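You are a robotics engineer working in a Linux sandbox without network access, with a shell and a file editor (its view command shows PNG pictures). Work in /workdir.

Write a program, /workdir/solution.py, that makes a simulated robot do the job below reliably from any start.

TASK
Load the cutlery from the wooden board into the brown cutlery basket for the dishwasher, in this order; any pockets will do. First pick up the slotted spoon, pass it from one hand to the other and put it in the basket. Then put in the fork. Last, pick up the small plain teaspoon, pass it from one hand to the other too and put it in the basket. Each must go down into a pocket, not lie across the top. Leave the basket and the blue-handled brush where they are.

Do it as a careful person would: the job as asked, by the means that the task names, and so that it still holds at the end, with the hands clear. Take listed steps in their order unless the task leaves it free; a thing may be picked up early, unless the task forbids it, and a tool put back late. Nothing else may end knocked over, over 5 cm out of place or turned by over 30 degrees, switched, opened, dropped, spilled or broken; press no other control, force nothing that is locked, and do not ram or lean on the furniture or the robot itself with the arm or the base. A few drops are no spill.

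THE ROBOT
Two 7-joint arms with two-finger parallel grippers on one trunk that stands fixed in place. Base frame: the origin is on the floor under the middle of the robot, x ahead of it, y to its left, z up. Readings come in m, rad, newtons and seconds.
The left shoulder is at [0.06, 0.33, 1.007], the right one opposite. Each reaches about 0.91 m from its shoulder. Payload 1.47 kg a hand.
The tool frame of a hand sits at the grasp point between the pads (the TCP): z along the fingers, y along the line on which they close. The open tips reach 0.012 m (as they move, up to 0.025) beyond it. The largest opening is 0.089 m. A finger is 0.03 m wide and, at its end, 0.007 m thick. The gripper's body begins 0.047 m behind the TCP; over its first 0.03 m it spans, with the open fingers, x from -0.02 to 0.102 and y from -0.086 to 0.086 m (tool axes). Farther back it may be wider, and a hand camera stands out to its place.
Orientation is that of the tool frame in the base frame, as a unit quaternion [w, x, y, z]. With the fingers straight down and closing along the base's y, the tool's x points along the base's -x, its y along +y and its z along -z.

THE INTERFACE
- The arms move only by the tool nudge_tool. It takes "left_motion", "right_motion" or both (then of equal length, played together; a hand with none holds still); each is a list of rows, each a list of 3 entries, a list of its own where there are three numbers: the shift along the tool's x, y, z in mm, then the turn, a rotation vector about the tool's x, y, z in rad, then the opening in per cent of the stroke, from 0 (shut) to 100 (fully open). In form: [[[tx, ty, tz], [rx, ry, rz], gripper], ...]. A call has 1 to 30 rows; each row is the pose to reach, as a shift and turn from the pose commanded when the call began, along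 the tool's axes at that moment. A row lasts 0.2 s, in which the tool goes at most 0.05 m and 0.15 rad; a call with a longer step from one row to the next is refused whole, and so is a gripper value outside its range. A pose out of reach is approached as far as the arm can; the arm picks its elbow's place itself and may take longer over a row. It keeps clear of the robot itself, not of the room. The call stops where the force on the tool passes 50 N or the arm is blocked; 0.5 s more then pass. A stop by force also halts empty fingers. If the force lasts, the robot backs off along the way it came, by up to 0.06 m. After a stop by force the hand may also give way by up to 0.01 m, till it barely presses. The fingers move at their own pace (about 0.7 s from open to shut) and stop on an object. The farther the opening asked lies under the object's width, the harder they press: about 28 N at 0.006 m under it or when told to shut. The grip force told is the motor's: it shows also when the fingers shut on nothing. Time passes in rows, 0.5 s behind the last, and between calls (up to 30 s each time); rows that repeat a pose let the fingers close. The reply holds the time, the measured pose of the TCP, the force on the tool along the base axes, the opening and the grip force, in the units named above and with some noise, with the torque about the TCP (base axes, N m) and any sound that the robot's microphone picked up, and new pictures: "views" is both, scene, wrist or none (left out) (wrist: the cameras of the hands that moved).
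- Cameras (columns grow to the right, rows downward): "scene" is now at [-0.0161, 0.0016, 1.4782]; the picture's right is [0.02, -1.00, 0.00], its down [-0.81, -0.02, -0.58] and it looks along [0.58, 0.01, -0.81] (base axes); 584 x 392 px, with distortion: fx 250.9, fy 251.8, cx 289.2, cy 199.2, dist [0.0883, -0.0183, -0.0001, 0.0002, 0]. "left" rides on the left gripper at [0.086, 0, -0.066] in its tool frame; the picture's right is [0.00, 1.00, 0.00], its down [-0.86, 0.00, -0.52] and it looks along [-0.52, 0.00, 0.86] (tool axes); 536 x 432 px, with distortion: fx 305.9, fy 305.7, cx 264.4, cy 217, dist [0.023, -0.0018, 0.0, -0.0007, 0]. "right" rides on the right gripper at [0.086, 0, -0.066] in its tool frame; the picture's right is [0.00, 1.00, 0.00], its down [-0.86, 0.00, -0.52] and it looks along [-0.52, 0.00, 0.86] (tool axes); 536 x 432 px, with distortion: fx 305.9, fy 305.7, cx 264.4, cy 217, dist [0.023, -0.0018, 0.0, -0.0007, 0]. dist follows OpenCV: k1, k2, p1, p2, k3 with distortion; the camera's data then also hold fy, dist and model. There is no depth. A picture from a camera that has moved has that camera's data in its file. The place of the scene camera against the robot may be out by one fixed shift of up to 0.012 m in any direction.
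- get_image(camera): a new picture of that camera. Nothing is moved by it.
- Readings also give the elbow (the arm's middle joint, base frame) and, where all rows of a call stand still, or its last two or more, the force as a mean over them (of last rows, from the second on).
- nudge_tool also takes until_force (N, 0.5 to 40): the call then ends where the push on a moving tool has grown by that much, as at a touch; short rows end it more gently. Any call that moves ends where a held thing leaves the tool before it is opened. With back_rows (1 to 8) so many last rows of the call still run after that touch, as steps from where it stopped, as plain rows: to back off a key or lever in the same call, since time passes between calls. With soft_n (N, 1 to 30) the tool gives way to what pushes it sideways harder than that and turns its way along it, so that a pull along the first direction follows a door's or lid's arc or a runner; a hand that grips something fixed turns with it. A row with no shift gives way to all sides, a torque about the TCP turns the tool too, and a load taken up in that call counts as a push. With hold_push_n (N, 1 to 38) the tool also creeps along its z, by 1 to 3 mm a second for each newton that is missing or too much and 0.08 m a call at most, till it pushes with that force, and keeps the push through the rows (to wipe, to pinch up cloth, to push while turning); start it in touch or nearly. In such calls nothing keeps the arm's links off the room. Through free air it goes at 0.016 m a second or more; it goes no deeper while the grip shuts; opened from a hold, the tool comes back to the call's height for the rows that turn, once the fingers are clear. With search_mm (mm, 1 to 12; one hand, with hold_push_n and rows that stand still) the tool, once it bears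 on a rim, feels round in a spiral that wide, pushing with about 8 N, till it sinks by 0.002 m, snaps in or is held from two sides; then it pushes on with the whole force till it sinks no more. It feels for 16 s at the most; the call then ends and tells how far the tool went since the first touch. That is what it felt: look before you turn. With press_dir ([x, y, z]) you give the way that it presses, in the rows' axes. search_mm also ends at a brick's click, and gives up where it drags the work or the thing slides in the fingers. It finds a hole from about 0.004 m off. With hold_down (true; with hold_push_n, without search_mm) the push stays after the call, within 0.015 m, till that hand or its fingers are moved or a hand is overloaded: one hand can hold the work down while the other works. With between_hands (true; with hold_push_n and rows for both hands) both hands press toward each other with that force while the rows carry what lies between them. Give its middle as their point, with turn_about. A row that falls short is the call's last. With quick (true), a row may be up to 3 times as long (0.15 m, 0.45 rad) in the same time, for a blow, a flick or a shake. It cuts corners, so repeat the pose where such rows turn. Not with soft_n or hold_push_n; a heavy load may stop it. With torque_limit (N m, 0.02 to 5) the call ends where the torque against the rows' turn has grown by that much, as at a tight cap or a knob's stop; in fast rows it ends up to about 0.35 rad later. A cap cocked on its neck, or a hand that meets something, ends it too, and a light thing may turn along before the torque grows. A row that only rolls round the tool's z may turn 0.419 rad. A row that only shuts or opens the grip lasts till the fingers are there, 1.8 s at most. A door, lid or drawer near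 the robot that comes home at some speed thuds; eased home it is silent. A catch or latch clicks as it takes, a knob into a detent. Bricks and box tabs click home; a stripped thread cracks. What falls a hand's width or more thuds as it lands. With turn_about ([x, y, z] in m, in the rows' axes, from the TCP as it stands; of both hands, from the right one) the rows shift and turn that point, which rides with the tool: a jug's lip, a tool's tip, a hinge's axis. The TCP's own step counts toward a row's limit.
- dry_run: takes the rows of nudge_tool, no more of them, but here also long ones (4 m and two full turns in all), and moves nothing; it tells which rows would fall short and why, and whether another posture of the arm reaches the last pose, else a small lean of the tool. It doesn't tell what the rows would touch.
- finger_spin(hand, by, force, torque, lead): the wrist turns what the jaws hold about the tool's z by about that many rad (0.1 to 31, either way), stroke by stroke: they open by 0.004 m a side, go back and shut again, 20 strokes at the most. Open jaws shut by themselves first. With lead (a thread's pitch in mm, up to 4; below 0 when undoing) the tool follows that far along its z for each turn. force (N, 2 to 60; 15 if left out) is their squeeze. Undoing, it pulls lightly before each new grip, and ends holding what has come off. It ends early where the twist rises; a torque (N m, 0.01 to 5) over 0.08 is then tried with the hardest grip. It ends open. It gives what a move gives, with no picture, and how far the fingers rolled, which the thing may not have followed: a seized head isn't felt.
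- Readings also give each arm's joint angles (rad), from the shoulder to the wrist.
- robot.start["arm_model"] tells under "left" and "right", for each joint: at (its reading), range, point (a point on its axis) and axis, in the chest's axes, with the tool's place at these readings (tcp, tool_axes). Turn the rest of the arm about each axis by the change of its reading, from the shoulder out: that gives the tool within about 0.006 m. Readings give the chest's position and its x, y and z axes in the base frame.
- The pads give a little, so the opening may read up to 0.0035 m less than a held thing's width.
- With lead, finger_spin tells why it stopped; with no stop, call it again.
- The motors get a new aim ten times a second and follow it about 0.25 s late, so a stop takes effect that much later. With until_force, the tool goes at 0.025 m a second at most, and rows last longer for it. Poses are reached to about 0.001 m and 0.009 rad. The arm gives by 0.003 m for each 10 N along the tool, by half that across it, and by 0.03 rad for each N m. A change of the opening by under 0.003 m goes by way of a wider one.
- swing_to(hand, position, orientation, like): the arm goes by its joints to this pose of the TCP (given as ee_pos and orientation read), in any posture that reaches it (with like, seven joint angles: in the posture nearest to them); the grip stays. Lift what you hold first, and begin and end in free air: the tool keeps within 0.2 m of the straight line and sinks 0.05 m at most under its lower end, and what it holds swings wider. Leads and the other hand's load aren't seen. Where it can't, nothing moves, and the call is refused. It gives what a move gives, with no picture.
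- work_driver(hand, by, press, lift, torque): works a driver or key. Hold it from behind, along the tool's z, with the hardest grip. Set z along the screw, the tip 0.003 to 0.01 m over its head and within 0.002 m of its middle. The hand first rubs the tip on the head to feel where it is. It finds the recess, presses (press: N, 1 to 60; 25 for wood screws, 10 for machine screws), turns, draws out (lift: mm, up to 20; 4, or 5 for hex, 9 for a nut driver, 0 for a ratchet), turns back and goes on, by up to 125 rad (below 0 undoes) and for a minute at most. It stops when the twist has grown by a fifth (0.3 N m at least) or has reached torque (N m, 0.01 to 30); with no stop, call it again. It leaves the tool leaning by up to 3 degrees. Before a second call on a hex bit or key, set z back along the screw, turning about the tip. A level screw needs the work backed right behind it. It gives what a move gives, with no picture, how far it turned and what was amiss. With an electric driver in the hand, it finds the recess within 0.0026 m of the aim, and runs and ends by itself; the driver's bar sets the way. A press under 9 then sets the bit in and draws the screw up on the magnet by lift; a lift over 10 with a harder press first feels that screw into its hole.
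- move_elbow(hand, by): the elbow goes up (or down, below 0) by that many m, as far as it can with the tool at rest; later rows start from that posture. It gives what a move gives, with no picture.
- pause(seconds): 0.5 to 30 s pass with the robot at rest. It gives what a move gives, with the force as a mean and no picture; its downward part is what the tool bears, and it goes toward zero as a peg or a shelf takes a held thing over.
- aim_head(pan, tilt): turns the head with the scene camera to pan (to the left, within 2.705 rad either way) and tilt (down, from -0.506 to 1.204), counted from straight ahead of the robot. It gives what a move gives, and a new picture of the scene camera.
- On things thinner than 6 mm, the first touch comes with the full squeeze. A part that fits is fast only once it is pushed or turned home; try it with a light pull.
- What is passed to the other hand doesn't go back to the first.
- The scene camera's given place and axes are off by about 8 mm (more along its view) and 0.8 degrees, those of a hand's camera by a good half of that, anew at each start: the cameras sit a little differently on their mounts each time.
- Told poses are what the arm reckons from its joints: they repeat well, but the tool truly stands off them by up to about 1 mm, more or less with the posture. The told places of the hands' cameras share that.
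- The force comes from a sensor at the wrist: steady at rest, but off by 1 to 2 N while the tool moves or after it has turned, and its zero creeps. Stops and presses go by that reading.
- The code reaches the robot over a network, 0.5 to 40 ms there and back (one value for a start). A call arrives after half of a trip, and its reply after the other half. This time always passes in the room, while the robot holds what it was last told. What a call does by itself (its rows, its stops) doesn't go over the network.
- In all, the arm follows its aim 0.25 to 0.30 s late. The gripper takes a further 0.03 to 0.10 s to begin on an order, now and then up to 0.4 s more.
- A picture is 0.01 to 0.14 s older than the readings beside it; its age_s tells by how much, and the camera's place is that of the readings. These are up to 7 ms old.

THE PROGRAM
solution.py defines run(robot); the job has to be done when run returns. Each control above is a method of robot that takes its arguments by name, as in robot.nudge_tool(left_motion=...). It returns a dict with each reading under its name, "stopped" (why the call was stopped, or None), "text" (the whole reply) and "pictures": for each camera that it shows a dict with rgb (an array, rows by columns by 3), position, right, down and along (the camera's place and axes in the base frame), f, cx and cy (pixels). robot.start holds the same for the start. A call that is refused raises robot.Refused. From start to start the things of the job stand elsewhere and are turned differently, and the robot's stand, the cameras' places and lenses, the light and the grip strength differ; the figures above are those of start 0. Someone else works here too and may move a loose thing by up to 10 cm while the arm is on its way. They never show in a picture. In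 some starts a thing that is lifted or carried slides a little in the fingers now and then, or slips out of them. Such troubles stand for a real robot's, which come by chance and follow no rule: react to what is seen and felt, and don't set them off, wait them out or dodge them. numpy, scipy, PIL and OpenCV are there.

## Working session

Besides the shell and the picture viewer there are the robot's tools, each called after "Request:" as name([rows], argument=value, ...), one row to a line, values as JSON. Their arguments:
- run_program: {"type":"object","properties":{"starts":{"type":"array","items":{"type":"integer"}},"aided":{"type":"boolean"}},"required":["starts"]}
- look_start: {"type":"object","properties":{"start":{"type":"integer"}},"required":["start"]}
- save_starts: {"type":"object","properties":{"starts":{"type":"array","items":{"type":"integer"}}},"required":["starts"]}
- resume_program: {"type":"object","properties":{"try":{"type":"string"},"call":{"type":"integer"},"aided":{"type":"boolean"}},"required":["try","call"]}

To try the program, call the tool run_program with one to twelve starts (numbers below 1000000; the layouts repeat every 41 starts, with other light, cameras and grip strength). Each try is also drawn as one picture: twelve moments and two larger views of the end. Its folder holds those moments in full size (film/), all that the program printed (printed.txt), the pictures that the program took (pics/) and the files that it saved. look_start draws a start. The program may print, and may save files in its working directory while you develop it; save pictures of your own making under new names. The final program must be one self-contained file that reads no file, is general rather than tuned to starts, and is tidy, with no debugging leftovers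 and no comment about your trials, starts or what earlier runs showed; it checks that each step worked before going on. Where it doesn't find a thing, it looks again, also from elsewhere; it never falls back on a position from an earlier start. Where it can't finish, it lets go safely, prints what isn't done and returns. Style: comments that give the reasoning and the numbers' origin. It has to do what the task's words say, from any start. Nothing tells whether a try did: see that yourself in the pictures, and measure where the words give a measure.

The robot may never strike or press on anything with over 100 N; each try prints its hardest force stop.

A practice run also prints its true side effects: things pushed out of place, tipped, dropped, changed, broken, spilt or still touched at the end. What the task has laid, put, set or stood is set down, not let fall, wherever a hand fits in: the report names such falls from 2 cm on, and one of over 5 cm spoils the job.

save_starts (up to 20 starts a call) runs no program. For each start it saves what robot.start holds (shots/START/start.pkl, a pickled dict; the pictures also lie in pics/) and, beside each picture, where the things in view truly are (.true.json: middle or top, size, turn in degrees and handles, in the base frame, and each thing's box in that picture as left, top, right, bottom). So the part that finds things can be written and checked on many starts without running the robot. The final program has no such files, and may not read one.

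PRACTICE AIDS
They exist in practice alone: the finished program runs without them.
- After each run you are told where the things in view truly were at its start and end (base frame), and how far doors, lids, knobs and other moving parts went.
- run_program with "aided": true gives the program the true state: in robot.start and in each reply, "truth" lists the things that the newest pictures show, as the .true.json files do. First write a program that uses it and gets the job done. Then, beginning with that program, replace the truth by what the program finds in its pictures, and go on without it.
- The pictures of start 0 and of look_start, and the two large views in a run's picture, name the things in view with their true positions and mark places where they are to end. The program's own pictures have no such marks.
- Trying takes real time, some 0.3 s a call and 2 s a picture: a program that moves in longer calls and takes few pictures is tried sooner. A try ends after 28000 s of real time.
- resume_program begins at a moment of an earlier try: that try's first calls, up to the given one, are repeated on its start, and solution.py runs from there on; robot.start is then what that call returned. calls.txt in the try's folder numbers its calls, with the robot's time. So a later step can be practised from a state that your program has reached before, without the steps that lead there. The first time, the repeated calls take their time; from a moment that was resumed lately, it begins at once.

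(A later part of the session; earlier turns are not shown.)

View /workdir/tmp/m.png

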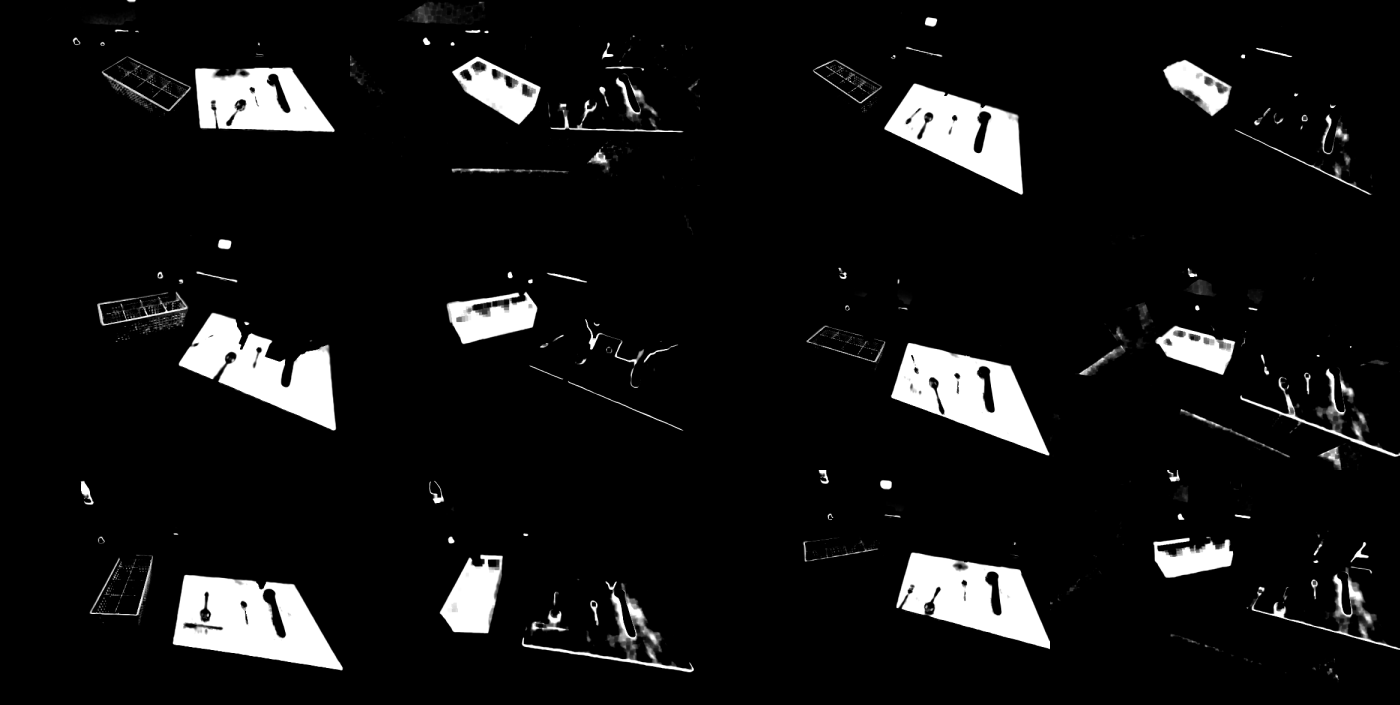

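```bash
cd /workdir && ls -la . src dev runs && cat src/10_geometry.py src/20_things.py
```

```text
.:
total 64
drwxr-xr-x  9 agent agent  4096 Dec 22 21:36 .
drwxr-xr-x 22 root  root   4096 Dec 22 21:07 ..
drwxr-xr-x  2 agent agent  4096 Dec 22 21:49 dev
drwxr-xr-x  2 agent agent  4096 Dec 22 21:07 pics
drwxr-xr-x 16 agent agent  4096 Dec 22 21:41 runs
drwxr-xr-x 22 agent agent  4096 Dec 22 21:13 shots
-rw-r--r--  1 agent agent 27650 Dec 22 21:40 solution.py
drwxr-xr-x  2 agent agent  4096 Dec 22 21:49 src
drwxr-xr-x  3 agent agent  4096 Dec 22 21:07 start0
drwxr-xr-x  2 agent agent  4096 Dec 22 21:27 tmp

dev:
total 96
drwxr-xr-x 2 agent agent  4096 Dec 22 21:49 .
drwxr-xr-x 9 agent agent  4096 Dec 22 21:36 ..
-rw-r--r-- 1 agent agent  2166 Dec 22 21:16 base0.py
-rw-r--r-- 1 agent agent   309 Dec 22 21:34 cal4.pkl
-rw-r--r-- 1 agent agent  2359 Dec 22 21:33 calib.py
-rw-r--r-- 1 agent agent  1388 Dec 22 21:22 cam.py
-rw-r--r-- 1 agent agent   382 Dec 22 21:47 data.py
-rw-r--r-- 1 agent agent   858 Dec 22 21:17 mont.py
-rw-r--r-- 1 agent agent  4941 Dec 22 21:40 quick.py
-rw-r--r-- 1 agent agent   911 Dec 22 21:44 show.py
-rw-r--r-- 1 agent agent 30466 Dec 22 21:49 sol.py
-rw-r--r-- 1 agent agent   935 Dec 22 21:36 t1.py
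-rw-r--r-- 1 agent agent  1273 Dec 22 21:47 t2.py
-rw-r--r-- 1 agent agent  1451 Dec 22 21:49 t3.py
-rw-r--r-- 1 agent agent   849 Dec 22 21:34 v1.py
-rw-r--r-- 1 agent agent  1334 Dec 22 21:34 v2.py

runs:
total 64
drwxr-xr-x 16 agent agent 4096 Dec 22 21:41 .
drwxr-xr-x  9 agent agent 4096 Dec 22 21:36 ..
drwxr-xr-x  4 agent agent 4096 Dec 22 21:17 002_start0
drwxr-xr-x  4 agent agent 4096 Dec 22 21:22 003_start11
drwxr-xr-x  4 agent agent 4096 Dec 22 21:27 004_start0
drwxr-xr-x  4 agent agent 4096 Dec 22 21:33 005_start4
drwxr-xr-x  4 agent agent 4096 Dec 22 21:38 006_start0
drwxr-xr-x  4 agent agent 4096 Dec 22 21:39 006_start11
drwxr-xr-x  4 agent agent 4096 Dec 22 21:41 007_start0
drwxr-xr-x  4 agent agent 4096 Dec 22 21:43 007_start1
drwxr-xr-x  4 agent agent 4096 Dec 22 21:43 007_start2
drwxr-xr-x  4 agent agent 4096 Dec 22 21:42 007_start3
drwxr-xr-x  4 agent agent 4096 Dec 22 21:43 007_start5
drwxr-xr-x  4 agent agent 4096 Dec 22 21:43 007_start6
drwxr-xr-x  4 agent agent 4096 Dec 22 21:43 007_start7
drwxr-xr-x  4 agent agent 4096 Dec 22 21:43 007_start8

src:
total 52
drwxr-xr-x 2 agent agent  4096 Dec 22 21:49 .
drwxr-xr-x 9 agent agent  4096 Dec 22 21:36 ..
-rw-r--r-- 1 agent agent  1964 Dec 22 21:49 10_geometry.py
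-rw-r--r-- 1 agent agent  7551 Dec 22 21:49 20_things.py
-rw-r--r-- 1 agent agent 11877 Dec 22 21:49 30_vision.py
-rw-r--r-- 1 agent agent  9074 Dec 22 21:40 40_arm.py
-rw-r--r-- 1 agent agent  5696 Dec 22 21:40 50_plan.py
import itertools

import cv2
import numpy as np
from numpy.lib.stride_tricks import sliding_window_view
from numpy.linalg import inv, norm
from scipy.ndimage import maximum_filter1d
from scipy.spatial.distance import cdist
from scipy.spatial.transform import Rotation

# ------------------------------------------------------------------------------------------
# Geometry. A pose is a 4 x 4 matrix; lengths are in m, angles in rad.
# ------------------------------------------------------------------------------------------

X, Y, Z = np.eye(3)
DEG = np.pi / 180
NOTHING = np.zeros((0, 3))


def shift(vector):
    pose = np.eye(4)
    pose[:3, 3] = vector
    return pose


def turn(rotation_vector):
    pose = np.eye(4)
    pose[:3, :3] = cv2.Rodrigues(np.array(rotation_vector, float))[0]
    return pose


def turn_of(pose):
    return Rotation.from_matrix(pose[:3, :3]).as_rotvec()


def yaw_of(vector):
    return np.arctan2(vector[1], vector[0])


def wrap(angle):
    return (angle + np.pi) % (2 * np.pi) - np.pi


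def unit(vectors):
    return vectors / np.maximum(norm(vectors, axis=-1, keepdims=True), 1e-9)


def apply(pose, points):
    return np.asarray(points) @ pose[:3, :3].T + pose[:3, 3]


def along(corners, spacing):
    """Evenly spaced points on the line through the corners."""
    corners = np.asarray(corners, float)
    run = np.r_[0, np.cumsum(norm(np.diff(corners, axis=0), axis=1))]
    at = np.linspace(0, run[-1], int(run[-1] / spacing) + 2)
    return np.column_stack([np.interp(at, run, column) for column in corners.T])


def fingers_down(yaw, lean=0.0):
    """Tool turn with the camera's side toward yaw; lean tips the fingers to that side."""
    return turn(Z * yaw) @ turn(X * np.pi) @ turn(Y * lean)


def penalty(value, fine, limit):
    """A cost for planning: 0 up to `fine`, 1 at `limit`, and infinite beyond it."""
    part = (value - fine) / (limit - fine)
    return np.inf if part > 1 else max(part, 0.0) ** 2


# ------------------------------------------------------------------------------------------
# The shapes of the things and of the hand.
# ------------------------------------------------------------------------------------------

class Piece:
    """A piece of cutlery. Its frame lies on the board under the handle's end, x toward the head.

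    The profile is in mm, as measured on the piece from above and from the side: the distance from
    the handle's end, half the width there, the height of the edges, and how far the middle sags
    under them."""

    THICKNESS = 0.0025

    def __init__(self, name, to_pass, necks, ends, profile):
        self.name = name
        self.to_pass = to_pass  # whether the task has it go from hand to hand
        self.necks = necks      # where to grip it so that the handle stays free for the other hand
        self.ends = ends        # where to grip it so that the far end reaches down into a pocket
        self.profile = np.array(profile) / 1000
        self.length = self.profile[-1, 0]
        self.middle = self.point(self.length / 2)
        distance, half, height, sag = along(self.profile, 0.003).T
        # Each cross-section as three points: one edge, the middle, the other edge.
        self.sections = np.stack([np.c_[distance, -half, height],
                                  np.c_[distance, 0 * half, height - sag],
                                  np.c_[distance, half, height]], axis=1)
        self.points = self.sections[::2].reshape(-1, 3)

    def point(self, distance):
        return np.array([distance, 0, np.interp(distance, *self.profile[:, [0, 2]].T)])

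    def outline(self, eye):
        """Its outline, anticlockwise as seen from a point of its own frame."""
        across = unit(np.cross(eye - self.middle, X))
        spread, each = self.sections @ across, np.arange(len(self.sections))
        swell = 0.5 * self.THICKNESS * across[2] * Z
        right = self.sections[each, spread.argmin(axis=1)] - swell
        left = self.sections[each, spread.argmax(axis=1)] + swell
        return [np.vstack([right, left[::-1], right[:1]])]


SLOTTED_SPOON = Piece("slotted spoon", True, (0.096, 0.084, 0.106, 0.072), (0.157, 0.050, 0.024), [
    (0, 1, 1.5, 0), (2, 4.7, 1.5, 0), (6, 8, 1.5, 0), (11.5, 9.3, 1.5, 0), (16, 11.7, 1.5, 0),
    (22, 12, 1.6, 0), (30, 11, 2.2, 0), (36, 8.5, 2.7, 0), (42, 7.2, 3.2, 0), (57, 7.8, 4.4, 0),
    (65, 6.8, 5, 0), (73, 5.3, 5.6, 0), (94, 4.2, 7, 0), (110, 3.4, 7.5, 0), (116, 4, 7.4, 0),
    (125, 5.5, 7, 0), (128, 11, 8, 4), (133, 16.5, 9.5, 7), (140, 20.7, 11, 10),
    (148, 23.3, 12.7, 12), (157, 24, 14.5, 13), (166, 22.8, 16.2, 12), (174, 19.8, 17.8, 10),
    (181, 14.5, 18.8, 7), (186, 8, 19.3, 3), (188, 2, 19.5, 0)])
FORK = Piece("fork", False, (0.085, 0.070), (0.150, 0.140, 0.032), [
    (0, 1, 1.5, 0), (1.5, 3, 1.5, 0), (5, 5.5, 1.4, 0), (12, 6.4, 1.2, 0), (22, 6.6, 2, 0),
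    (35, 6.1, 3.4, 0), (53, 4.9, 5.4, 0), (67, 3.8, 7, 0), (87, 2.8, 9.3, 0), (100, 2.5, 9.8, 0),
    (107, 2.5, 8, 0), (112, 3.2, 5.5, 0), (116, 6.5, 3.8, 0), (121, 10.5, 2, 0),
    (126, 11.5, 1.3, 0), (140, 11.2, 3.8, 0), (155, 10.3, 9.6, 0), (171, 8.7, 19, 0)])
TEASPOON = Piece("teaspoon", True, (0.072, 0.064, 0.078), (0.034, 0.024, 0.044, 0.115), [
    (0, 1, 2.5, 0), (2, 3.3, 2.2, 0), (5, 4.5, 1.8, 0), (10, 4.5, 1.3, 0), (20, 4.1, 2, 0),
    (33, 3.7, 4, 0), (47, 3.1, 6.6, 0), (67, 2.4, 10.5, 0), (80, 2, 12.3, 0), (87, 1.9, 13, 0),
    (94, 3.2, 12.5, 0), (97, 7.5, 11.7, 4), (101, 11, 11, 7), (107, 13.5, 10.2, 8.5),
    (114, 14.3, 9.5, 9), (121, 13.5, 9.6, 8.5), (128, 11.2, 9.7, 7), (134, 8, 9.9, 5),
    (138, 4.8, 10, 2), (140, 2, 10, 0)])
PIECES = (SLOTTED_SPOON, FORK, TEASPOON)  # in the task's order

# The basket's frame is at the middle of its rim, x along it. All sizes are measured on it.
BASKET_HALF = np.array([0.202, 0.0845])  # outside of the rim
BASKET_FOOT_HALF = np.array([0.192, 0.073])
BASKET_HEIGHT = 0.133
BASKET_DEPTH = 0.129                     # from the rim to the floor inside
RIM_WIDTH = 0.007
DIVIDERS_X = (-0.098, 0.0, 0.098)        # three run across it, and one along its middle
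DIVIDER_Z = -0.006
POCKETS = [np.array([x, y, 0]) for x in (-0.144, -0.049, 0.049, 0.144) for y in (-0.037, 0.037)]
POCKET_HALF = np.array([0.045, 0.035])   # free from the rim down to the floor

BOARD_HALF = np.array([0.287, 0.2245])
BOARD_THICKNESS = 0.012
BRUSH_HEIGHT = 0.04

PAD_HALF = 0.015  # half a finger's width, along the tool's x
TIP = 0.025       # how far the tips reach beyond the TCP while less than half open
STROKE = 0.089
LINK_RADIUS = 0.07  # of the wrist and the forearm


def rectangle(half, z=0.0):
    """The corners, anticlockwise and back to the first."""
    signs = [(-1, -1), (1, -1), (1, 1), (-1, 1), (-1, -1)]
    return np.array([[sx * half[0], sy * half[1], z] for sx, sy in signs])


def divider_lines():
    length, width = BASKET_FOOT_HALF
    return ([[(x, -width, DIVIDER_Z), (x, width, DIVIDER_Z)] for x in DIVIDERS_X]
            + [[(-length, 0, DIVIDER_Z), (length, 0, DIVIDER_Z)]])


# What a hand can meet of the basket: the rim, the dividers' tops and the outer walls.
BASKET_POINTS = np.vstack(
    [along(rectangle(BASKET_HALF - inset), 0.012) for inset in (0, RIM_WIDTH)]
    + [along(line, 0.012) for line in divider_lines()]
    + [along(rectangle(BASKET_HALF - 0.005, -depth), 0.025) for depth in (0.03, 0.06, 0.09, 0.12)])


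def hand_boxes(opening):
    """The hand as boxes in the tool frame, each as its lowest and highest corner.

    From the gripper's data, and from the hand's outline as the other hand's camera shows it."""
    half = opening / 2
    sided = [((-PAD_HALF, half, 0.0), (PAD_HALF, half + 0.007, TIP)),         # finger's end
             ((-PAD_HALF, half, -0.03), (PAD_HALF, half + 0.016, 0.016))]     # finger
    mirrored = [((a[0], -b[1], a[2]), (b[0], -a[1], b[2])) for a, b in sided]
    return np.array(sided + mirrored + [
        ((-0.012, -half - 0.052, -0.08), (0.012, half + 0.052, -0.025)),      # links
        ((-0.028, -0.053, -0.08), (0.028, 0.053, -0.043)),                    # body's front
        ((-0.04, -0.053, -0.29), (0.04, 0.053, -0.08)),                       # body and wrist
        ((-0.06, -0.02, -0.12), (-0.03, 0.02, -0.078)),                       # box on its back
        ((0.03, -0.018, -0.125), (0.108, 0.018, -0.06))])                     # camera


def hand_corners(opening):
    return np.array([corner for box in hand_boxes(opening) for corner in itertools.product(*box.T)])


def finger_outlines():
    """The edges of the fully open pads that the hand's camera sees against the background."""
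    inner, outer, tip, root = STROKE / 2, STROKE / 2 + 0.0065, 0.012, -0.02
    edges = np.array([[(-PAD_HALF, inner, root), (-PAD_HALF, inner, tip - 0.004)],
                      [(0.004 - PAD_HALF, inner, tip - 0.0005), (PAD_HALF - 0.004, inner, tip - 0.0005)],
                      [(PAD_HALF - 0.001, inner + 0.002, tip - 0.0005), (PAD_HALF - 0.001, outer, tip - 0.0005)],
                      [(PAD_HALF, outer, tip - 0.004), (PAD_HALF, outer, -0.005)]])
    return [along(edge, 0.001) for edge in [*edges, *edges[:, ::-1] * [1, -1, 1]]]


def gap_to_boxes(boxes, points):
    outside = np.maximum(boxes[:, None, 0] - points, points - boxes[:, None, 1])
    return norm(np.maximum(outside, 0), axis=2).min()


def gap_to_line(start, end, points):
    way = end - start
    part = np.clip((points - start) @ way / (way @ way), 0, 1)
    return norm(points - start - part[:, None] * way, axis=1).min()
```

```bash
cd /workdir && cat src/30_vision.py
```

```text
# ------------------------------------------------------------------------------------------
# Seeing. Colours give a map, from 0 to 1, of where a kind of thing is in a picture (NaN where
# the picture cannot tell). A known outline is searched for in that map and then fitted to it.
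# ------------------------------------------------------------------------------------------

def ramp(values, zero, one):
    return np.clip((values - zero) / (one - zero), 0, 1)


def blurred(image, sigma):
    return cv2.GaussianBlur(np.float32(image), (0, 0), sigma)


def colour_cast(rgb):
    """A camera's tint, from the commonest hue of what is bright and nearly grey in its picture."""
    pixels = blurred(rgb, 1.5).reshape(-1, 3)
    pixels = pixels[(pixels.min(axis=1) > 60) & (pixels.max(axis=1) < 250)]
    warmth = np.log(pixels[:, 0] / pixels[:, 2])
    counts, edges = np.histogram(warmth, 26, (-0.3, 0.22))  # wood is 0.5 warmer than grey
    grey = pixels[np.abs(warmth - edges[counts.argmax()] - 0.01) < 0.04]
    return np.median(grey / grey[:, 1:2], axis=0) if len(grey) > 500 else np.ones(3)


def surroundings(image, valid, size):
    """The median of the valid pixels within a window this many pixels wide."""
    small, weight = (cv2.resize(np.float32(layer), None, fx=15 / size, fy=15 / size,
                                interpolation=cv2.INTER_AREA) for layer in (image * valid, valid))
    small = np.pad(np.where(weight > 0.5, small / (weight + 1e-6), np.nan), 7,
                   constant_values=np.nan)
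    windows = np.sort(sliding_window_view(small, (15, 15)).reshape(*weight.shape, -1))
    middle = np.isfinite(windows).sum(axis=2, keepdims=True) // 2  # NaN sorts last
    return cv2.resize(np.nan_to_num(np.take_along_axis(windows, middle, 2)), image.shape[::-1])


class Picture:
    def __init__(self, data, pose, cast):
        self.data, self.pose = data, pose
        self.rgb = blurred(data["rgb"] / cast, 0.6)
        self.hidden = np.zeros(self.rgb.shape[:2], bool)  # by the camera's own hand

    def project(self, points):
        return project(self.data, apply(inv(self.pose), points))

    def covered_by(self, points, margin=0):
        """The pixels within the points' convex hull, widened by so many pixels."""
        mask = np.zeros(self.hidden.shape, np.uint8)
        hull = cv2.convexHull(np.int32(np.round(self.project(points))))
        cv2.fillConvexPoly(mask, hull, 1)
        return cv2.dilate(mask, np.ones((2 * margin + 1,) * 2)) > 0

    def seen(self, evidence):
        return np.float32(np.where(self.hidden, np.nan, evidence))

    def _hues(self):
        red, green, blue = np.moveaxis(np.log(blurred(self.rgb, 0.8) + 3), 2, 0)
        return red - green, green - blue

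    # Measured with the tint removed: log(red / green) is 0.18 on wood and basket alike, and
    # log(green / blue) 0.34 on wood and 0.19 on the basket. Green reads 120 to 180 on wood,
    # 40 to 70 on the basket's walls and up to 120 on its rim.

    def wood(self):
        redness, yellowness = self._hues()
        return self.seen(ramp(redness + yellowness, 0.1, 0.3) * ramp(self.rgb[..., 1], 70, 100))

    def basket(self):
        redness, yellowness = self._hues()
        woodiness = blurred(self.rgb[..., 1], 1.0) + 200 * (yellowness - redness)
        brown = ramp(redness + yellowness, 0.12, 0.26) * ramp(woodiness, 150, 120)
        # Closing fills the holes in its walls.
        return self.seen(cv2.morphologyEx(np.float32(brown), cv2.MORPH_CLOSE, np.ones((5, 5))))

    def blue(self):
        return self.seen(ramp(sum(self._hues()), -0.3, -0.5))

    def steel(self, board, basket):
        """Steel is grey on the board, and darker or brighter than the counter off it."""
        size = 0.11 * self.data["f"] / (self.pose[2, 3] - board[2, 3])  # twice a spoon's bowl
        board_corners = np.vstack([rectangle(BOARD_HALF), rectangle(BOARD_HALF, -BOARD_THICKNESS)])
        basket_corners = np.vstack([rectangle(BASKET_HALF),
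                                    rectangle(BASKET_FOOT_HALF, -BASKET_HEIGHT)])
        free = ~self.hidden & ~self.covered_by(apply(basket, basket_corners), 3)
        on = free & self.covered_by(apply(board, rectangle(BOARD_HALF - 0.002)))
        off = free & ~self.covered_by(apply(board, board_corners), 3)
        yellow, light = self.rgb[..., 0] - self.rgb[..., 2], self.rgb.mean(axis=2)
        greyness = 1 - yellow / np.maximum(surroundings(yellow, on, size), 25)
        usual = surroundings(light, off, size)
        oddness = np.abs(light - usual) / (0.25 * usual + 25)
        return np.float32(np.clip(np.where(on, greyness, np.where(off, oddness, np.nan)), 0, 1))


def project(lens, points):
    """Pixels of points given in a camera's frame, by OpenCV's lens model."""
    x, y = np.moveaxis(points[..., :2] / np.maximum(points[..., 2:], 0.005), -1, 0)
    k1, k2, p1, p2, k3 = lens.get("dist", np.zeros(5))
    r2 = x * x + y * y
    inside = np.minimum(r2, 4)  # the model holds only about as far as the picture reaches
    stretch = 1 + inside * (k1 + inside * (k2 + inside * k3))
    u = x * stretch + (r2 < 4) * (2 * p1 * x * y + p2 * (r2 + 2 * x * x))
    v = y * stretch + (r2 < 4) * (2 * p2 * x * y + p1 * (r2 + 2 * y * y))
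    return np.stack([lens["f"] * u + lens["cx"], lens.get("fy", lens["f"]) * v + lens["cy"]], -1)


def sample(evidence, pixels):
    return cv2.remap(evidence, np.float32(pixels), None, cv2.INTER_LINEAR, borderValue=np.nan)


def plan_grid(centre, half, spacing):
    """Points of a level plane, rows along y and columns along x."""
    steps = np.arange(-half, half, spacing)
    x, y = np.meshgrid(steps, steps)
    return np.dstack([x, y, 0 * x]) + centre


def search(plan, grid, outline, yaws, edge, count=1):
    """The best places of a closed outline in a map seen from above, as poses of its frame.

    The template is positive inside the outline and negative outside, to about `edge` from it."""
    spacing = grid[0, 1, 0] - grid[0, 0, 0]
    reach = int((norm(outline[:, :2], axis=1).max() + 2.5 * edge) / spacing)
    known = np.isfinite(plan)
    plan = np.nan_to_num(plan)
    plan = known * (plan - blurred(plan, edge / spacing) / (blurred(known, edge / spacing) + 1e-3))
    plan = np.pad(blurred(plan, 0.25 * edge / spacing), reach)
    found = []
    for yaw in yaws:
        shape = np.zeros((2 * reach + 1,) * 2, np.uint8)
        corners = apply(turn(Z * yaw), outline)[:, :2] / spacing + reach
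        cv2.fillPoly(shape, [np.int32(16 * corners)], 1, shift=4)
        match = cv2.matchTemplate(plan, np.float32(shape), cv2.TM_CCORR)
        for _ in range(min(count, 2)):
            _, score, _, (column, row) = cv2.minMaxLoc(match)
            found.append((score, yaw, grid[row, column]))
            cv2.circle(match, (column, row), reach // 3, 0, -1)
    best = []
    for _, yaw, place in sorted(found, key=lambda entry: -entry[0]):
        if all(norm(place - other) > 0.02 or abs(wrap(yaw - angle)) > 0.3 for angle, other in best):
            best.append((yaw, place))
    return [shift(place) @ turn(Z * yaw) for yaw, place in best[:count]]


def edge_contrasts(outline, pose, picture, evidence, offsets):
    """Points of the outline, their outward normals in the picture, and how much the evidence
    falls off across the outline if that is moved outward by each offset (pixels)."""
    lines = [apply(pose, line) for line in outline(apply(inv(pose), picture.pose[:3, 3]))]
    starts, ends = (np.vstack([line[cut] for line in lines]) for cut in (np.s_[:-1], np.s_[1:]))
    a, b = picture.project(starts), picture.project(ends)
    normals = unit(b - a)[:, ::-1] * [-1, 1]
    inner, outer = (sample(evidence, (a + b)[:, None] / 2
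                           + normals[:, None] * (offsets + side)[:, None]) for side in (-1.5, 1.5))
    return (starts + ends) / 2, normals, inner - outer


def agreement(outline, pose, picture, evidence):
    """How much of the outline shows in the evidence, from 0 to 1. A fifth may be hidden."""
    contrast = edge_contrasts(outline, pose, picture, evidence, np.array([-1.0, 0, 1]))[2]
    shown = ramp(contrast.max(axis=1), 0.08, 0.35)
    return np.nansum(shown) / max(np.isfinite(shown).sum(), 0.8 * len(shown))


def fit(outline, pose, views, freedom, pivot=np.zeros(3), reach=12):
    """Move a pose until its outline lies on the edges in the (picture, evidence) views.

    Each point looks up to `reach` pixels along its normal for an edge; then the pose takes a
    least squares step toward those. The freedom is how far it may be expected to be off: along
    (m) and about (rad) the base's axes. Returns the pose and its mean agreement."""
    nudges = [shift(1e-4 * axis) for axis in (X, Y, Z)] + [turn(1e-4 * axis) for axis in (X, Y, Z)]
    freedom = np.array(freedom)
    for span in np.geomspace(reach, 2, 9):
        offsets = np.linspace(-span, span, 2 * int(max(span, 8)) + 1)
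        centre = apply(pose, pivot)
        slopes, misses, weights = [], [], []
        for picture, evidence in views:
            points, normals, contrast = edge_contrasts(outline, pose, picture, evidence, offsets)
            contrast = np.nan_to_num(contrast) * (1 - 0.4 * (offsets / span) ** 2)
            misses.append(offsets[contrast.argmax(axis=1)])
            weights.append(ramp(contrast.max(axis=1), 0.1, 0.4))
            moved = picture.project([apply(nudge, points - centre) + centre for nudge in nudges])
            slopes.append(((moved - picture.project(points)) * normals).sum(axis=2).T / 1e-4)
        slopes, misses, weights = np.vstack(slopes) * freedom, np.hstack(misses), np.hstack(weights)
        step = np.zeros(6)
        for scale in (1.0, 0.5, 0.3):  # points that disagree with the rest lose their say
            say = slopes.T * weights / (1 + ((misses - slopes @ step) / (scale * span)) ** 2) ** 2
            step = np.linalg.solve(say @ slopes + 5 * span**2 * np.eye(6), say @ misses)
        step *= freedom
        pose = shift(centre + step[:3]) @ turn(step[3:]) @ shift(-centre) @ pose
    return pose, np.mean([agreement(outline, pose, *view) for view in views])


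def box_outline(half):
    return lambda eye: [along(rectangle(half), 0.008)]


def find_box(picture, evidence, half, top, height, centre, within):
    """The rough pose of the top of an upright box, and what part of it shows the evidence.

    A place is within the box only if it shows so at both the top's and the foot's height."""
    grid = plan_grid(np.r_[centre[:2], top], within, 0.008)
    plan = np.minimum(*(sample(evidence, picture.project(grid - drop * Z)) for drop in (0, height)))
    pose = search(plan, grid, rectangle(half), np.arange(0, 180, 3) * DEG, half.min())[0]
    inside = (np.abs(apply(inv(pose), grid)[..., :2]) < half).all(axis=2)
    return pose, np.nansum(plan[inside]) * 0.008**2 / (4 * half.prod())


def find_piece(piece, views, centre, within):
    """The piece's pose and its agreement with the views, if it lies about at the centre's level.

    After a fall it may lie face up, face down or on either side, so all four are tried."""
    picture, evidence = views[0]
    grid = plan_grid(centre, within, 0.002)
    plan = sample(evidence, picture.project(grid))
    # One view says little about height and tilt; two or more tell them.
    freedom = (0.02, 0.02, 0.01, 0.15, 0.15, 0.2) if views[1:] else (0.02, 0.02, 0.005, 0.03, 0.03, 0.2)
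    fits = []
    for rolls in ((0, np.pi), (np.pi / 2,), (-np.pi / 2,)):
        rests = [turn(X * roll) @ shift(-piece.middle) for roll in rolls]
        outline = apply(rests[0], piece.outline(apply(inv(rests[0]), 10 * Z))[0])
        for place in search(plan, grid, outline, np.arange(0, 360, 5) * DEG, 0.008, 2 * len(rolls)):
            fits += [fit(piece.outline, place @ rest, views, freedom, piece.middle) for rest in rests]
    return max(fits, key=lambda entry: entry[1])
```

```bash
cd /workdir && cat src/40_arm.py src/50_plan.py
```

```text
# ------------------------------------------------------------------------------------------
# One arm: what it can reach, and how it is moved.
# ------------------------------------------------------------------------------------------

class Setback(Exception):
    """A step did not work; the piece is looked for and tried again."""


class Slipped(Setback):
    """The piece has left the fingers."""


class Arm:
    ROW_STEP, ROW_TURN, ROWS = 0.04, 0.13, 30  # nudge_tool allows 0.05 m, 0.15 rad and 30 rows

    def __init__(self, robot, side, readings):
        self.robot, self.side, self.readings = robot, side, readings
        self.asked = 100.0  # the opening last asked for, in per cent
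        model = robot.start["arm_model"][side]
        points, axes = np.array(model["point"]), np.array(model["axis"])
        chest_axes = np.array(robot.start["chest axes"])
        self.shoulder = robot.start["chest position"] + points[0] @ chest_axes
        self.upper_arm = norm(points[3] - points[0])
        self.forearm = norm(points[4] - points[3])
        # The forearm is cranked: it rolls about an axis at an angle to the line elbow - wrist.
        self.crank = np.arccos(abs(axes[4] @ unit(points[4] - points[3])))
        to_tcp = model["tcp"] - points[4]
        self.hand_length = abs(to_tcp @ axes[6])
        self.wrist_offset = norm(np.cross(to_tcp, axes[6]))
        self.roll_sense = np.sign(axes[6] @ model["tool_axes"][2])  # the arms mirror each other

    # -- readings

    @property
    def pose(self):
        w, x, y, z = self.readings[self.side + "_orientation"]
        pose = shift(self.readings[self.side + "_ee_pos"])
        pose[:3, :3] = Rotation.from_quat([x, y, z, w]).as_matrix()
        return pose

    @property
    def opening(self):
        return self.readings[self.side + "_grip_width"]

    @property
    def force(self):
        return np.array(self.readings[self.side + "_wrist_force"])

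    # -- reach

    def posture(self, pose):
        """Elbow, wrist, and the angles of joints 6 and 7 at a tool pose, with the elbow up."""
        tool_x, tool_y, tool_z, tcp = pose[:3].T
        wrist = top = tcp - self.hand_length * tool_z
        for _ in range(3):  # the wrist's offset depends on the forearm's direction, and back
            span = norm(wrist - self.shoulder)
            out = (wrist - self.shoulder) / span
            up = unit(Z - out[2] * out)
            cosine = (span**2 + self.forearm**2 - self.upper_arm**2) / (2 * span * self.forearm)
            dip = np.arccos(np.clip(cosine, -1, 1))
            elbow = wrist - self.forearm * (np.cos(dip) * out - np.sin(dip) * up)
            axis = np.cos(dip + self.crank) * out - np.sin(dip + self.crank) * up
            wrist = top - self.wrist_offset * unit(axis - (axis @ tool_z) * tool_z)
        bend = np.arccos(np.clip(axis @ tool_z, -1, 1))
        return elbow, wrist, bend, np.arctan2(-axis @ tool_y, axis @ tool_x)

    def strain(self, pose):
        """How near a tool pose is to the arm's limits; infinite if it is beyond them."""
        _, wrist, bend, roll = self.posture(pose)
        span = wrist - self.shoulder
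        return (penalty(norm(span) / (self.upper_arm + self.forearm), 0.92, 0.985)
                + penalty(norm(span[:2]), 0.27, 0.17)  # cramped over its own shoulder
                + penalty(bend, 0.8, 0.4)              # the wrist is singular at 0
                + penalty(bend, 2.3, 2.7)
                + penalty(abs(roll), 2.7, 3.1))        # joint 7 ends at 3.05; the elbow helps

    def gap(self, pose, opening, points):
        """The least distance of hand and forearm from the points."""
        elbow, wrist, _, _ = self.posture(pose)
        neck = apply(pose, -0.2 * Z)
        return min(gap_to_boxes(hand_boxes(opening), apply(inv(pose), points)),
                   gap_to_line(neck, wrist, points) - LINK_RADIUS,
                   gap_to_line(elbow, wrist, points) - LINK_RADIUS)

    # -- moves

    def _nudge(self, rows, **options):
        reply = self.robot.nudge_tool(**{self.side + "_motion": rows}, **options)
        self.readings.update(reply)
        if "left the tool" in (reply["stopped"] or ""):
            raise Slipped(f"it slipped out of the {self.side} hand")
        return reply["stopped"]

    def _rows(self, poses):
        steps = [inv(self.pose) @ pose for pose in poses]
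        return [[(1000 * s[:3, 3]).tolist(), turn_of(s).tolist(), self.asked] for s in steps]

    def _between(self, goals, step):
        """Poses one row apart, from where the tool is through the goals."""
        poses = []
        for start, goal in zip([self.pose] + goals, goals):
            way = inv(start) @ goal
            vector, angle = way[:3, 3], turn_of(way)
            count = int(max(norm(vector) / step, norm(angle) / self.ROW_TURN)) + 1
            poses += [start @ shift(vector * part) @ turn(angle * part)
                      for part in np.arange(1, count + 1) / count]
        return poses

    def move(self, *goals, opening=None, step=ROW_STEP):
        """Go through the poses on straight lines, and check the arrival."""
        if opening is not None:
            self.asked = float(100 * opening / STROKE)
        poses = self._between(list(goals), step)
        for first in range(0, len(poses), self.ROWS):
            stopped = self._nudge(self._rows(poses[first:first + self.ROWS]))
            if stopped:
                raise Setback(stopped)
            miss = inv(self.pose) @ poses[:first + self.ROWS][-1]
            if norm(miss[:3, 3]) > 0.008 or norm(turn_of(miss)) > 0.018:  # 0.05 m less a row
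                raise Setback(f"the {self.side} hand fell short of its goal")

    def _sweep(self, goal):
        """Poses on the straight way to the goal, rolling the way round that joint 7 allows."""
        start = self.pose
        axis = np.cross(start[:3, 2], goal[:3, 2])
        tilt = unit(axis) * np.arctan2(norm(axis), start[:3, 2] @ goal[:3, 2])
        roll = yaw_of((inv(turn(tilt) @ start) @ goal)[:3, 0])
        joint_7 = self.roll_sense * self.readings[self.side + "_joint angles"][6]
        needed = self.posture(goal)[3] - joint_7
        roll = needed + wrap(roll - needed)
        here, way = start[:3, 3], goal[:3, 3] - start[:3, 3]
        count = int(1.1 * max(norm(way) / self.ROW_STEP,
                              np.hypot(norm(tilt), roll) / self.ROW_TURN)) + 1
        return [shift(here + part * way) @ turn(tilt * part) @ shift(-here) @ start
                @ turn(Z * roll * part) for part in np.linspace(0, 1, count + 1)]

    def _clear_height(self, pose, ground, obstacles, load):
        """The TCP's height at which hand, forearm and load pass over all that is under them."""
        elbow, wrist, _, _ = self.posture(pose)
        hand = apply(pose, np.vstack([hand_corners(self.opening), load]))
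        links = along([apply(pose, -0.15 * Z), wrist, elbow], 0.04)
        height = pose[2, 3]
        for points, radius in ((hand, 0.0), (links, LINK_RADIUS)):
            near = cdist(points[:, :2], obstacles[:, :2]) < radius + 0.035
            under = np.where(near, obstacles[:, 2], ground).max(axis=1, initial=ground)
            height = max(height, pose[2, 3] + (under + radius + 0.02 - points[:, 2]).max())
        return height

    def _within_reach(self, pose):
        """The pose, drawn toward the shoulder at its own height if the arm is too short."""
        for _ in range(3):
            span = self.posture(pose)[1] - self.shoulder
            longest = 0.985 * (self.upper_arm + self.forearm)
            excess = norm(span[:2]) - np.sqrt(max(longest**2 - span[2]**2, 0))
            pose = shift(-max(excess, 0) * unit(span * [1, 1, 0])) @ pose
        return pose

    def travel(self, goal, ground, obstacles, load=NOTHING, opening=None):
        """Go to a pose in one arch that clears the obstacles; the load is in the tool frame."""
        poses = self._sweep(goal)
        for _ in range(2):  # drawing a pose in may bring it over something higher
            heights = maximum_filter1d(
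                [self._clear_height(pose, ground, obstacles, load) for pose in poses], 3)
            heights = np.minimum(np.maximum.accumulate(heights),
                                 np.maximum.accumulate(heights[::-1])[::-1])
            poses = [self._within_reach(shift((height - pose[2, 3]) * Z) @ pose)
                     for pose, height in zip(poses, heights)]
        self.move(*poses, goal, opening=opening)

    def touch(self, *goals, force, step=0.003):
        """Go through the poses slowly until the tool meets something; tell whether it did."""
        poses = self._between(list(goals), step)
        return any(self._nudge(self._rows(poses[first:first + self.ROWS]), until_force=force)
                   for first in range(0, len(poses), self.ROWS))

    def grip(self, opening):
        """Work the fingers alone; such a row lasts till they are there."""
        self.asked = float(100 * opening / STROKE)
        self._nudge([[[0, 0, 0], [0, 0, 0], self.asked]] * 2)


# ------------------------------------------------------------------------------------------
# Planning: each step weighs a grid of candidate poses by reach and by room around the hand.
# A hold is the pose of the piece in the frame of the tool that holds it.
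# ------------------------------------------------------------------------------------------

TAKE_OPENING = 0.044     # the taking hand leaves 2 cm of play on either face of the handle
TAKE_DEPTH = 0.036       # of the handle between its pads, which are 0.04 m long
TAKE_RUN_UP = 0.055      # it lines up with its tips 2 cm short of the handle's end
RELEASE_PLAY = 0.016     # the fingers open by this much to let go


def cheapest(candidates):
    """The rest of the (cost, ...) tuple that costs least, or None if none is possible."""
    best = min(candidates, key=lambda candidate: candidate[0], default=(np.inf,))
    return best[1:] if np.isfinite(best[0]) else None


def lowest_point(pose, opening):
    boxes = hand_boxes(opening) * pose[2, :3]
    return pose[2, 3] + boxes.min(axis=1).sum(axis=1).min()


def grips(arm, piece, lying, places, obstacles):
    """Ways to pinch a lying piece by its edges, as (cost, arm, tool pose, opening)."""
    ground = lying[2, 3]
    for (rank, place), side, lean, cant, play in itertools.product(
            enumerate(places), (0, np.pi), np.array([0, 12, -12, 25, -25]) * DEG,
            np.array([0, 10, -10]) * DEG, (0.018, 0.009)):
        opening = piece.width(place) + play
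        spot = apply(lying, piece.point(place))
        pose = fingers_down(yaw_of(lying[:3, 0]) + side) @ turn(X * cant) @ turn(Y * lean)
        # A leaning pad reaches the piece with its lower corner.
        corner = TIP * Z - 0.6 * PAD_HALF * np.sign(lean) * X
        pose = shift(spot) @ pose @ shift(-corner)
        pose = pose @ shift(Z * (lowest_point(pose, opening) - ground) / -pose[2, 2])
        cost = (0.15 * rank + 0.8 * abs(lean) + 4 * abs(cant) + 0.3 * (play < 0.01)
                + 0.5 * (arm.strain(pose) + arm.strain(shift(0.05 * Z) @ pose)))
        if np.isfinite(cost):
            room = arm.gap(pose, opening, obstacles)
            yield cost + 2 * penalty(room, 0.008, 0.0005), arm, pose, opening


def taking_pose(piece, placed, depth, side):
    """The tool pose that has this much of the handle flat between its pads, in line with it."""
    end, inner = piece.point(0.004), piece.point(depth)
    slope = np.arctan2(inner[2] - end[2], inner[0] - end[0])
    return (placed @ shift(inner) @ turn(Y * (np.pi / 2 - slope)) @ turn(Z * side * np.pi / 2)
            @ shift(-TIP * Z))


def meetings(giver, taker, piece, hold, board, basket, obstacles):
    """Places for the hands to meet, as (cost, the giver's pose, the taker's side).

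    They meet in a V, low over the board: what is lost there neither falls far nor leaves it."""
    face = np.pi * (hold[2, 2] > 0)  # the piece may be held with its back up
    ground = board[2, 3]
    for x, y, heading, rise in itertools.product(
            np.linspace(-0.21, 0.21, 7), (-0.08, -0.03, 0.03, 0.08),
            np.arange(-150, 1, 25) * DEG, np.array([30, 45]) * DEG):
        placed = (shift(apply(board, (x, y, 0))) @ turn(Z * heading) @ turn(Y * rise)
                  @ turn(X * face) @ shift(-piece.point(piece.length / 2)))
        placed[2, 3] += ground + BRUSH_HEIGHT + 0.01 - apply(placed, piece.outline)[:, 2].min()
        giving = placed @ inv(hold)
        cost = giver.strain(giving) + 2 * norm(giving[:2, 3] - basket[:2, 3])
        if not np.isfinite(cost):
            continue
        cost += penalty(giver.gap(giving, 0.03, obstacles), 0.03, 0.012)
        for side in (1, -1):
            taking = taking_pose(piece, placed, TAKE_DEPTH, side)
            poses = (taking, taking @ shift(-TAKE_RUN_UP * Z))
            strain = max(taker.strain(pose) for pose in poses)
            if np.isfinite(cost + strain):
                room = min(taker.gap(pose, TAKE_OPENING, obstacles) for pose in poses)
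                yield cost + strain + penalty(room, 0.05, 0.015), giving, side


def lowerings(arm, piece, hold, opening, basket, pockets, obstacles):
    """Ways down into a pocket, as (cost, pocket, tool poses from over the rim to the floor)."""
    ends = apply(hold, [piece.point(0), piece.point(piece.length)])
    top, foot = sorted(ends, key=lambda end: norm(end - TIP * Z))
    outline = apply(hold, piece.outline)
    upright = -np.arctan2((foot - top)[0], (foot - top)[2])  # the lean that hangs it plumb
    for pocket, yaw, tilt in itertools.product(
            pockets, np.arange(0, 360, 15) * DEG, np.array([0, 10, -10, 20, -20, 30, -30]) * DEG):
        turned = fingers_down(yaw, upright + tilt)
        # The foot enters in the pocket's middle. If the piece is tilted, the foot drifts
        # to one side on its way down by as much as the part at the rim does to the other.
        drift = 0.5 * np.tan(tilt) * turn(Z * yaw)[:3, 0]
        path = [shift(POCKETS[pocket] + max(depth, 0) * drift - depth * Z) @ turned @ shift(-foot)
                for depth in (-0.025, 0.0, 0.7 * BASKET_DEPTH, BASKET_DEPTH)]
        inside = np.vstack([apply(pose, outline) for pose in path[2:]]) - POCKETS[pocket]
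        play = (POCKET_HALF - np.abs(inside[inside[:, 2] < 0, :2])).min()
        cost = 0.3 * abs(tilt) + penalty(play, 0.022, 0.002)
        path = [basket @ pose for pose in path]
        if np.isfinite(cost):
            cost += max(arm.strain(path[0]), arm.strain(path[-1]))
        if np.isfinite(cost):
            room = min(arm.gap(pose, opening + RELEASE_PLAY, obstacles) for pose in path[2:])
            yield cost + 2 * penalty(room, 0.018, 0.003), pocket, path
```

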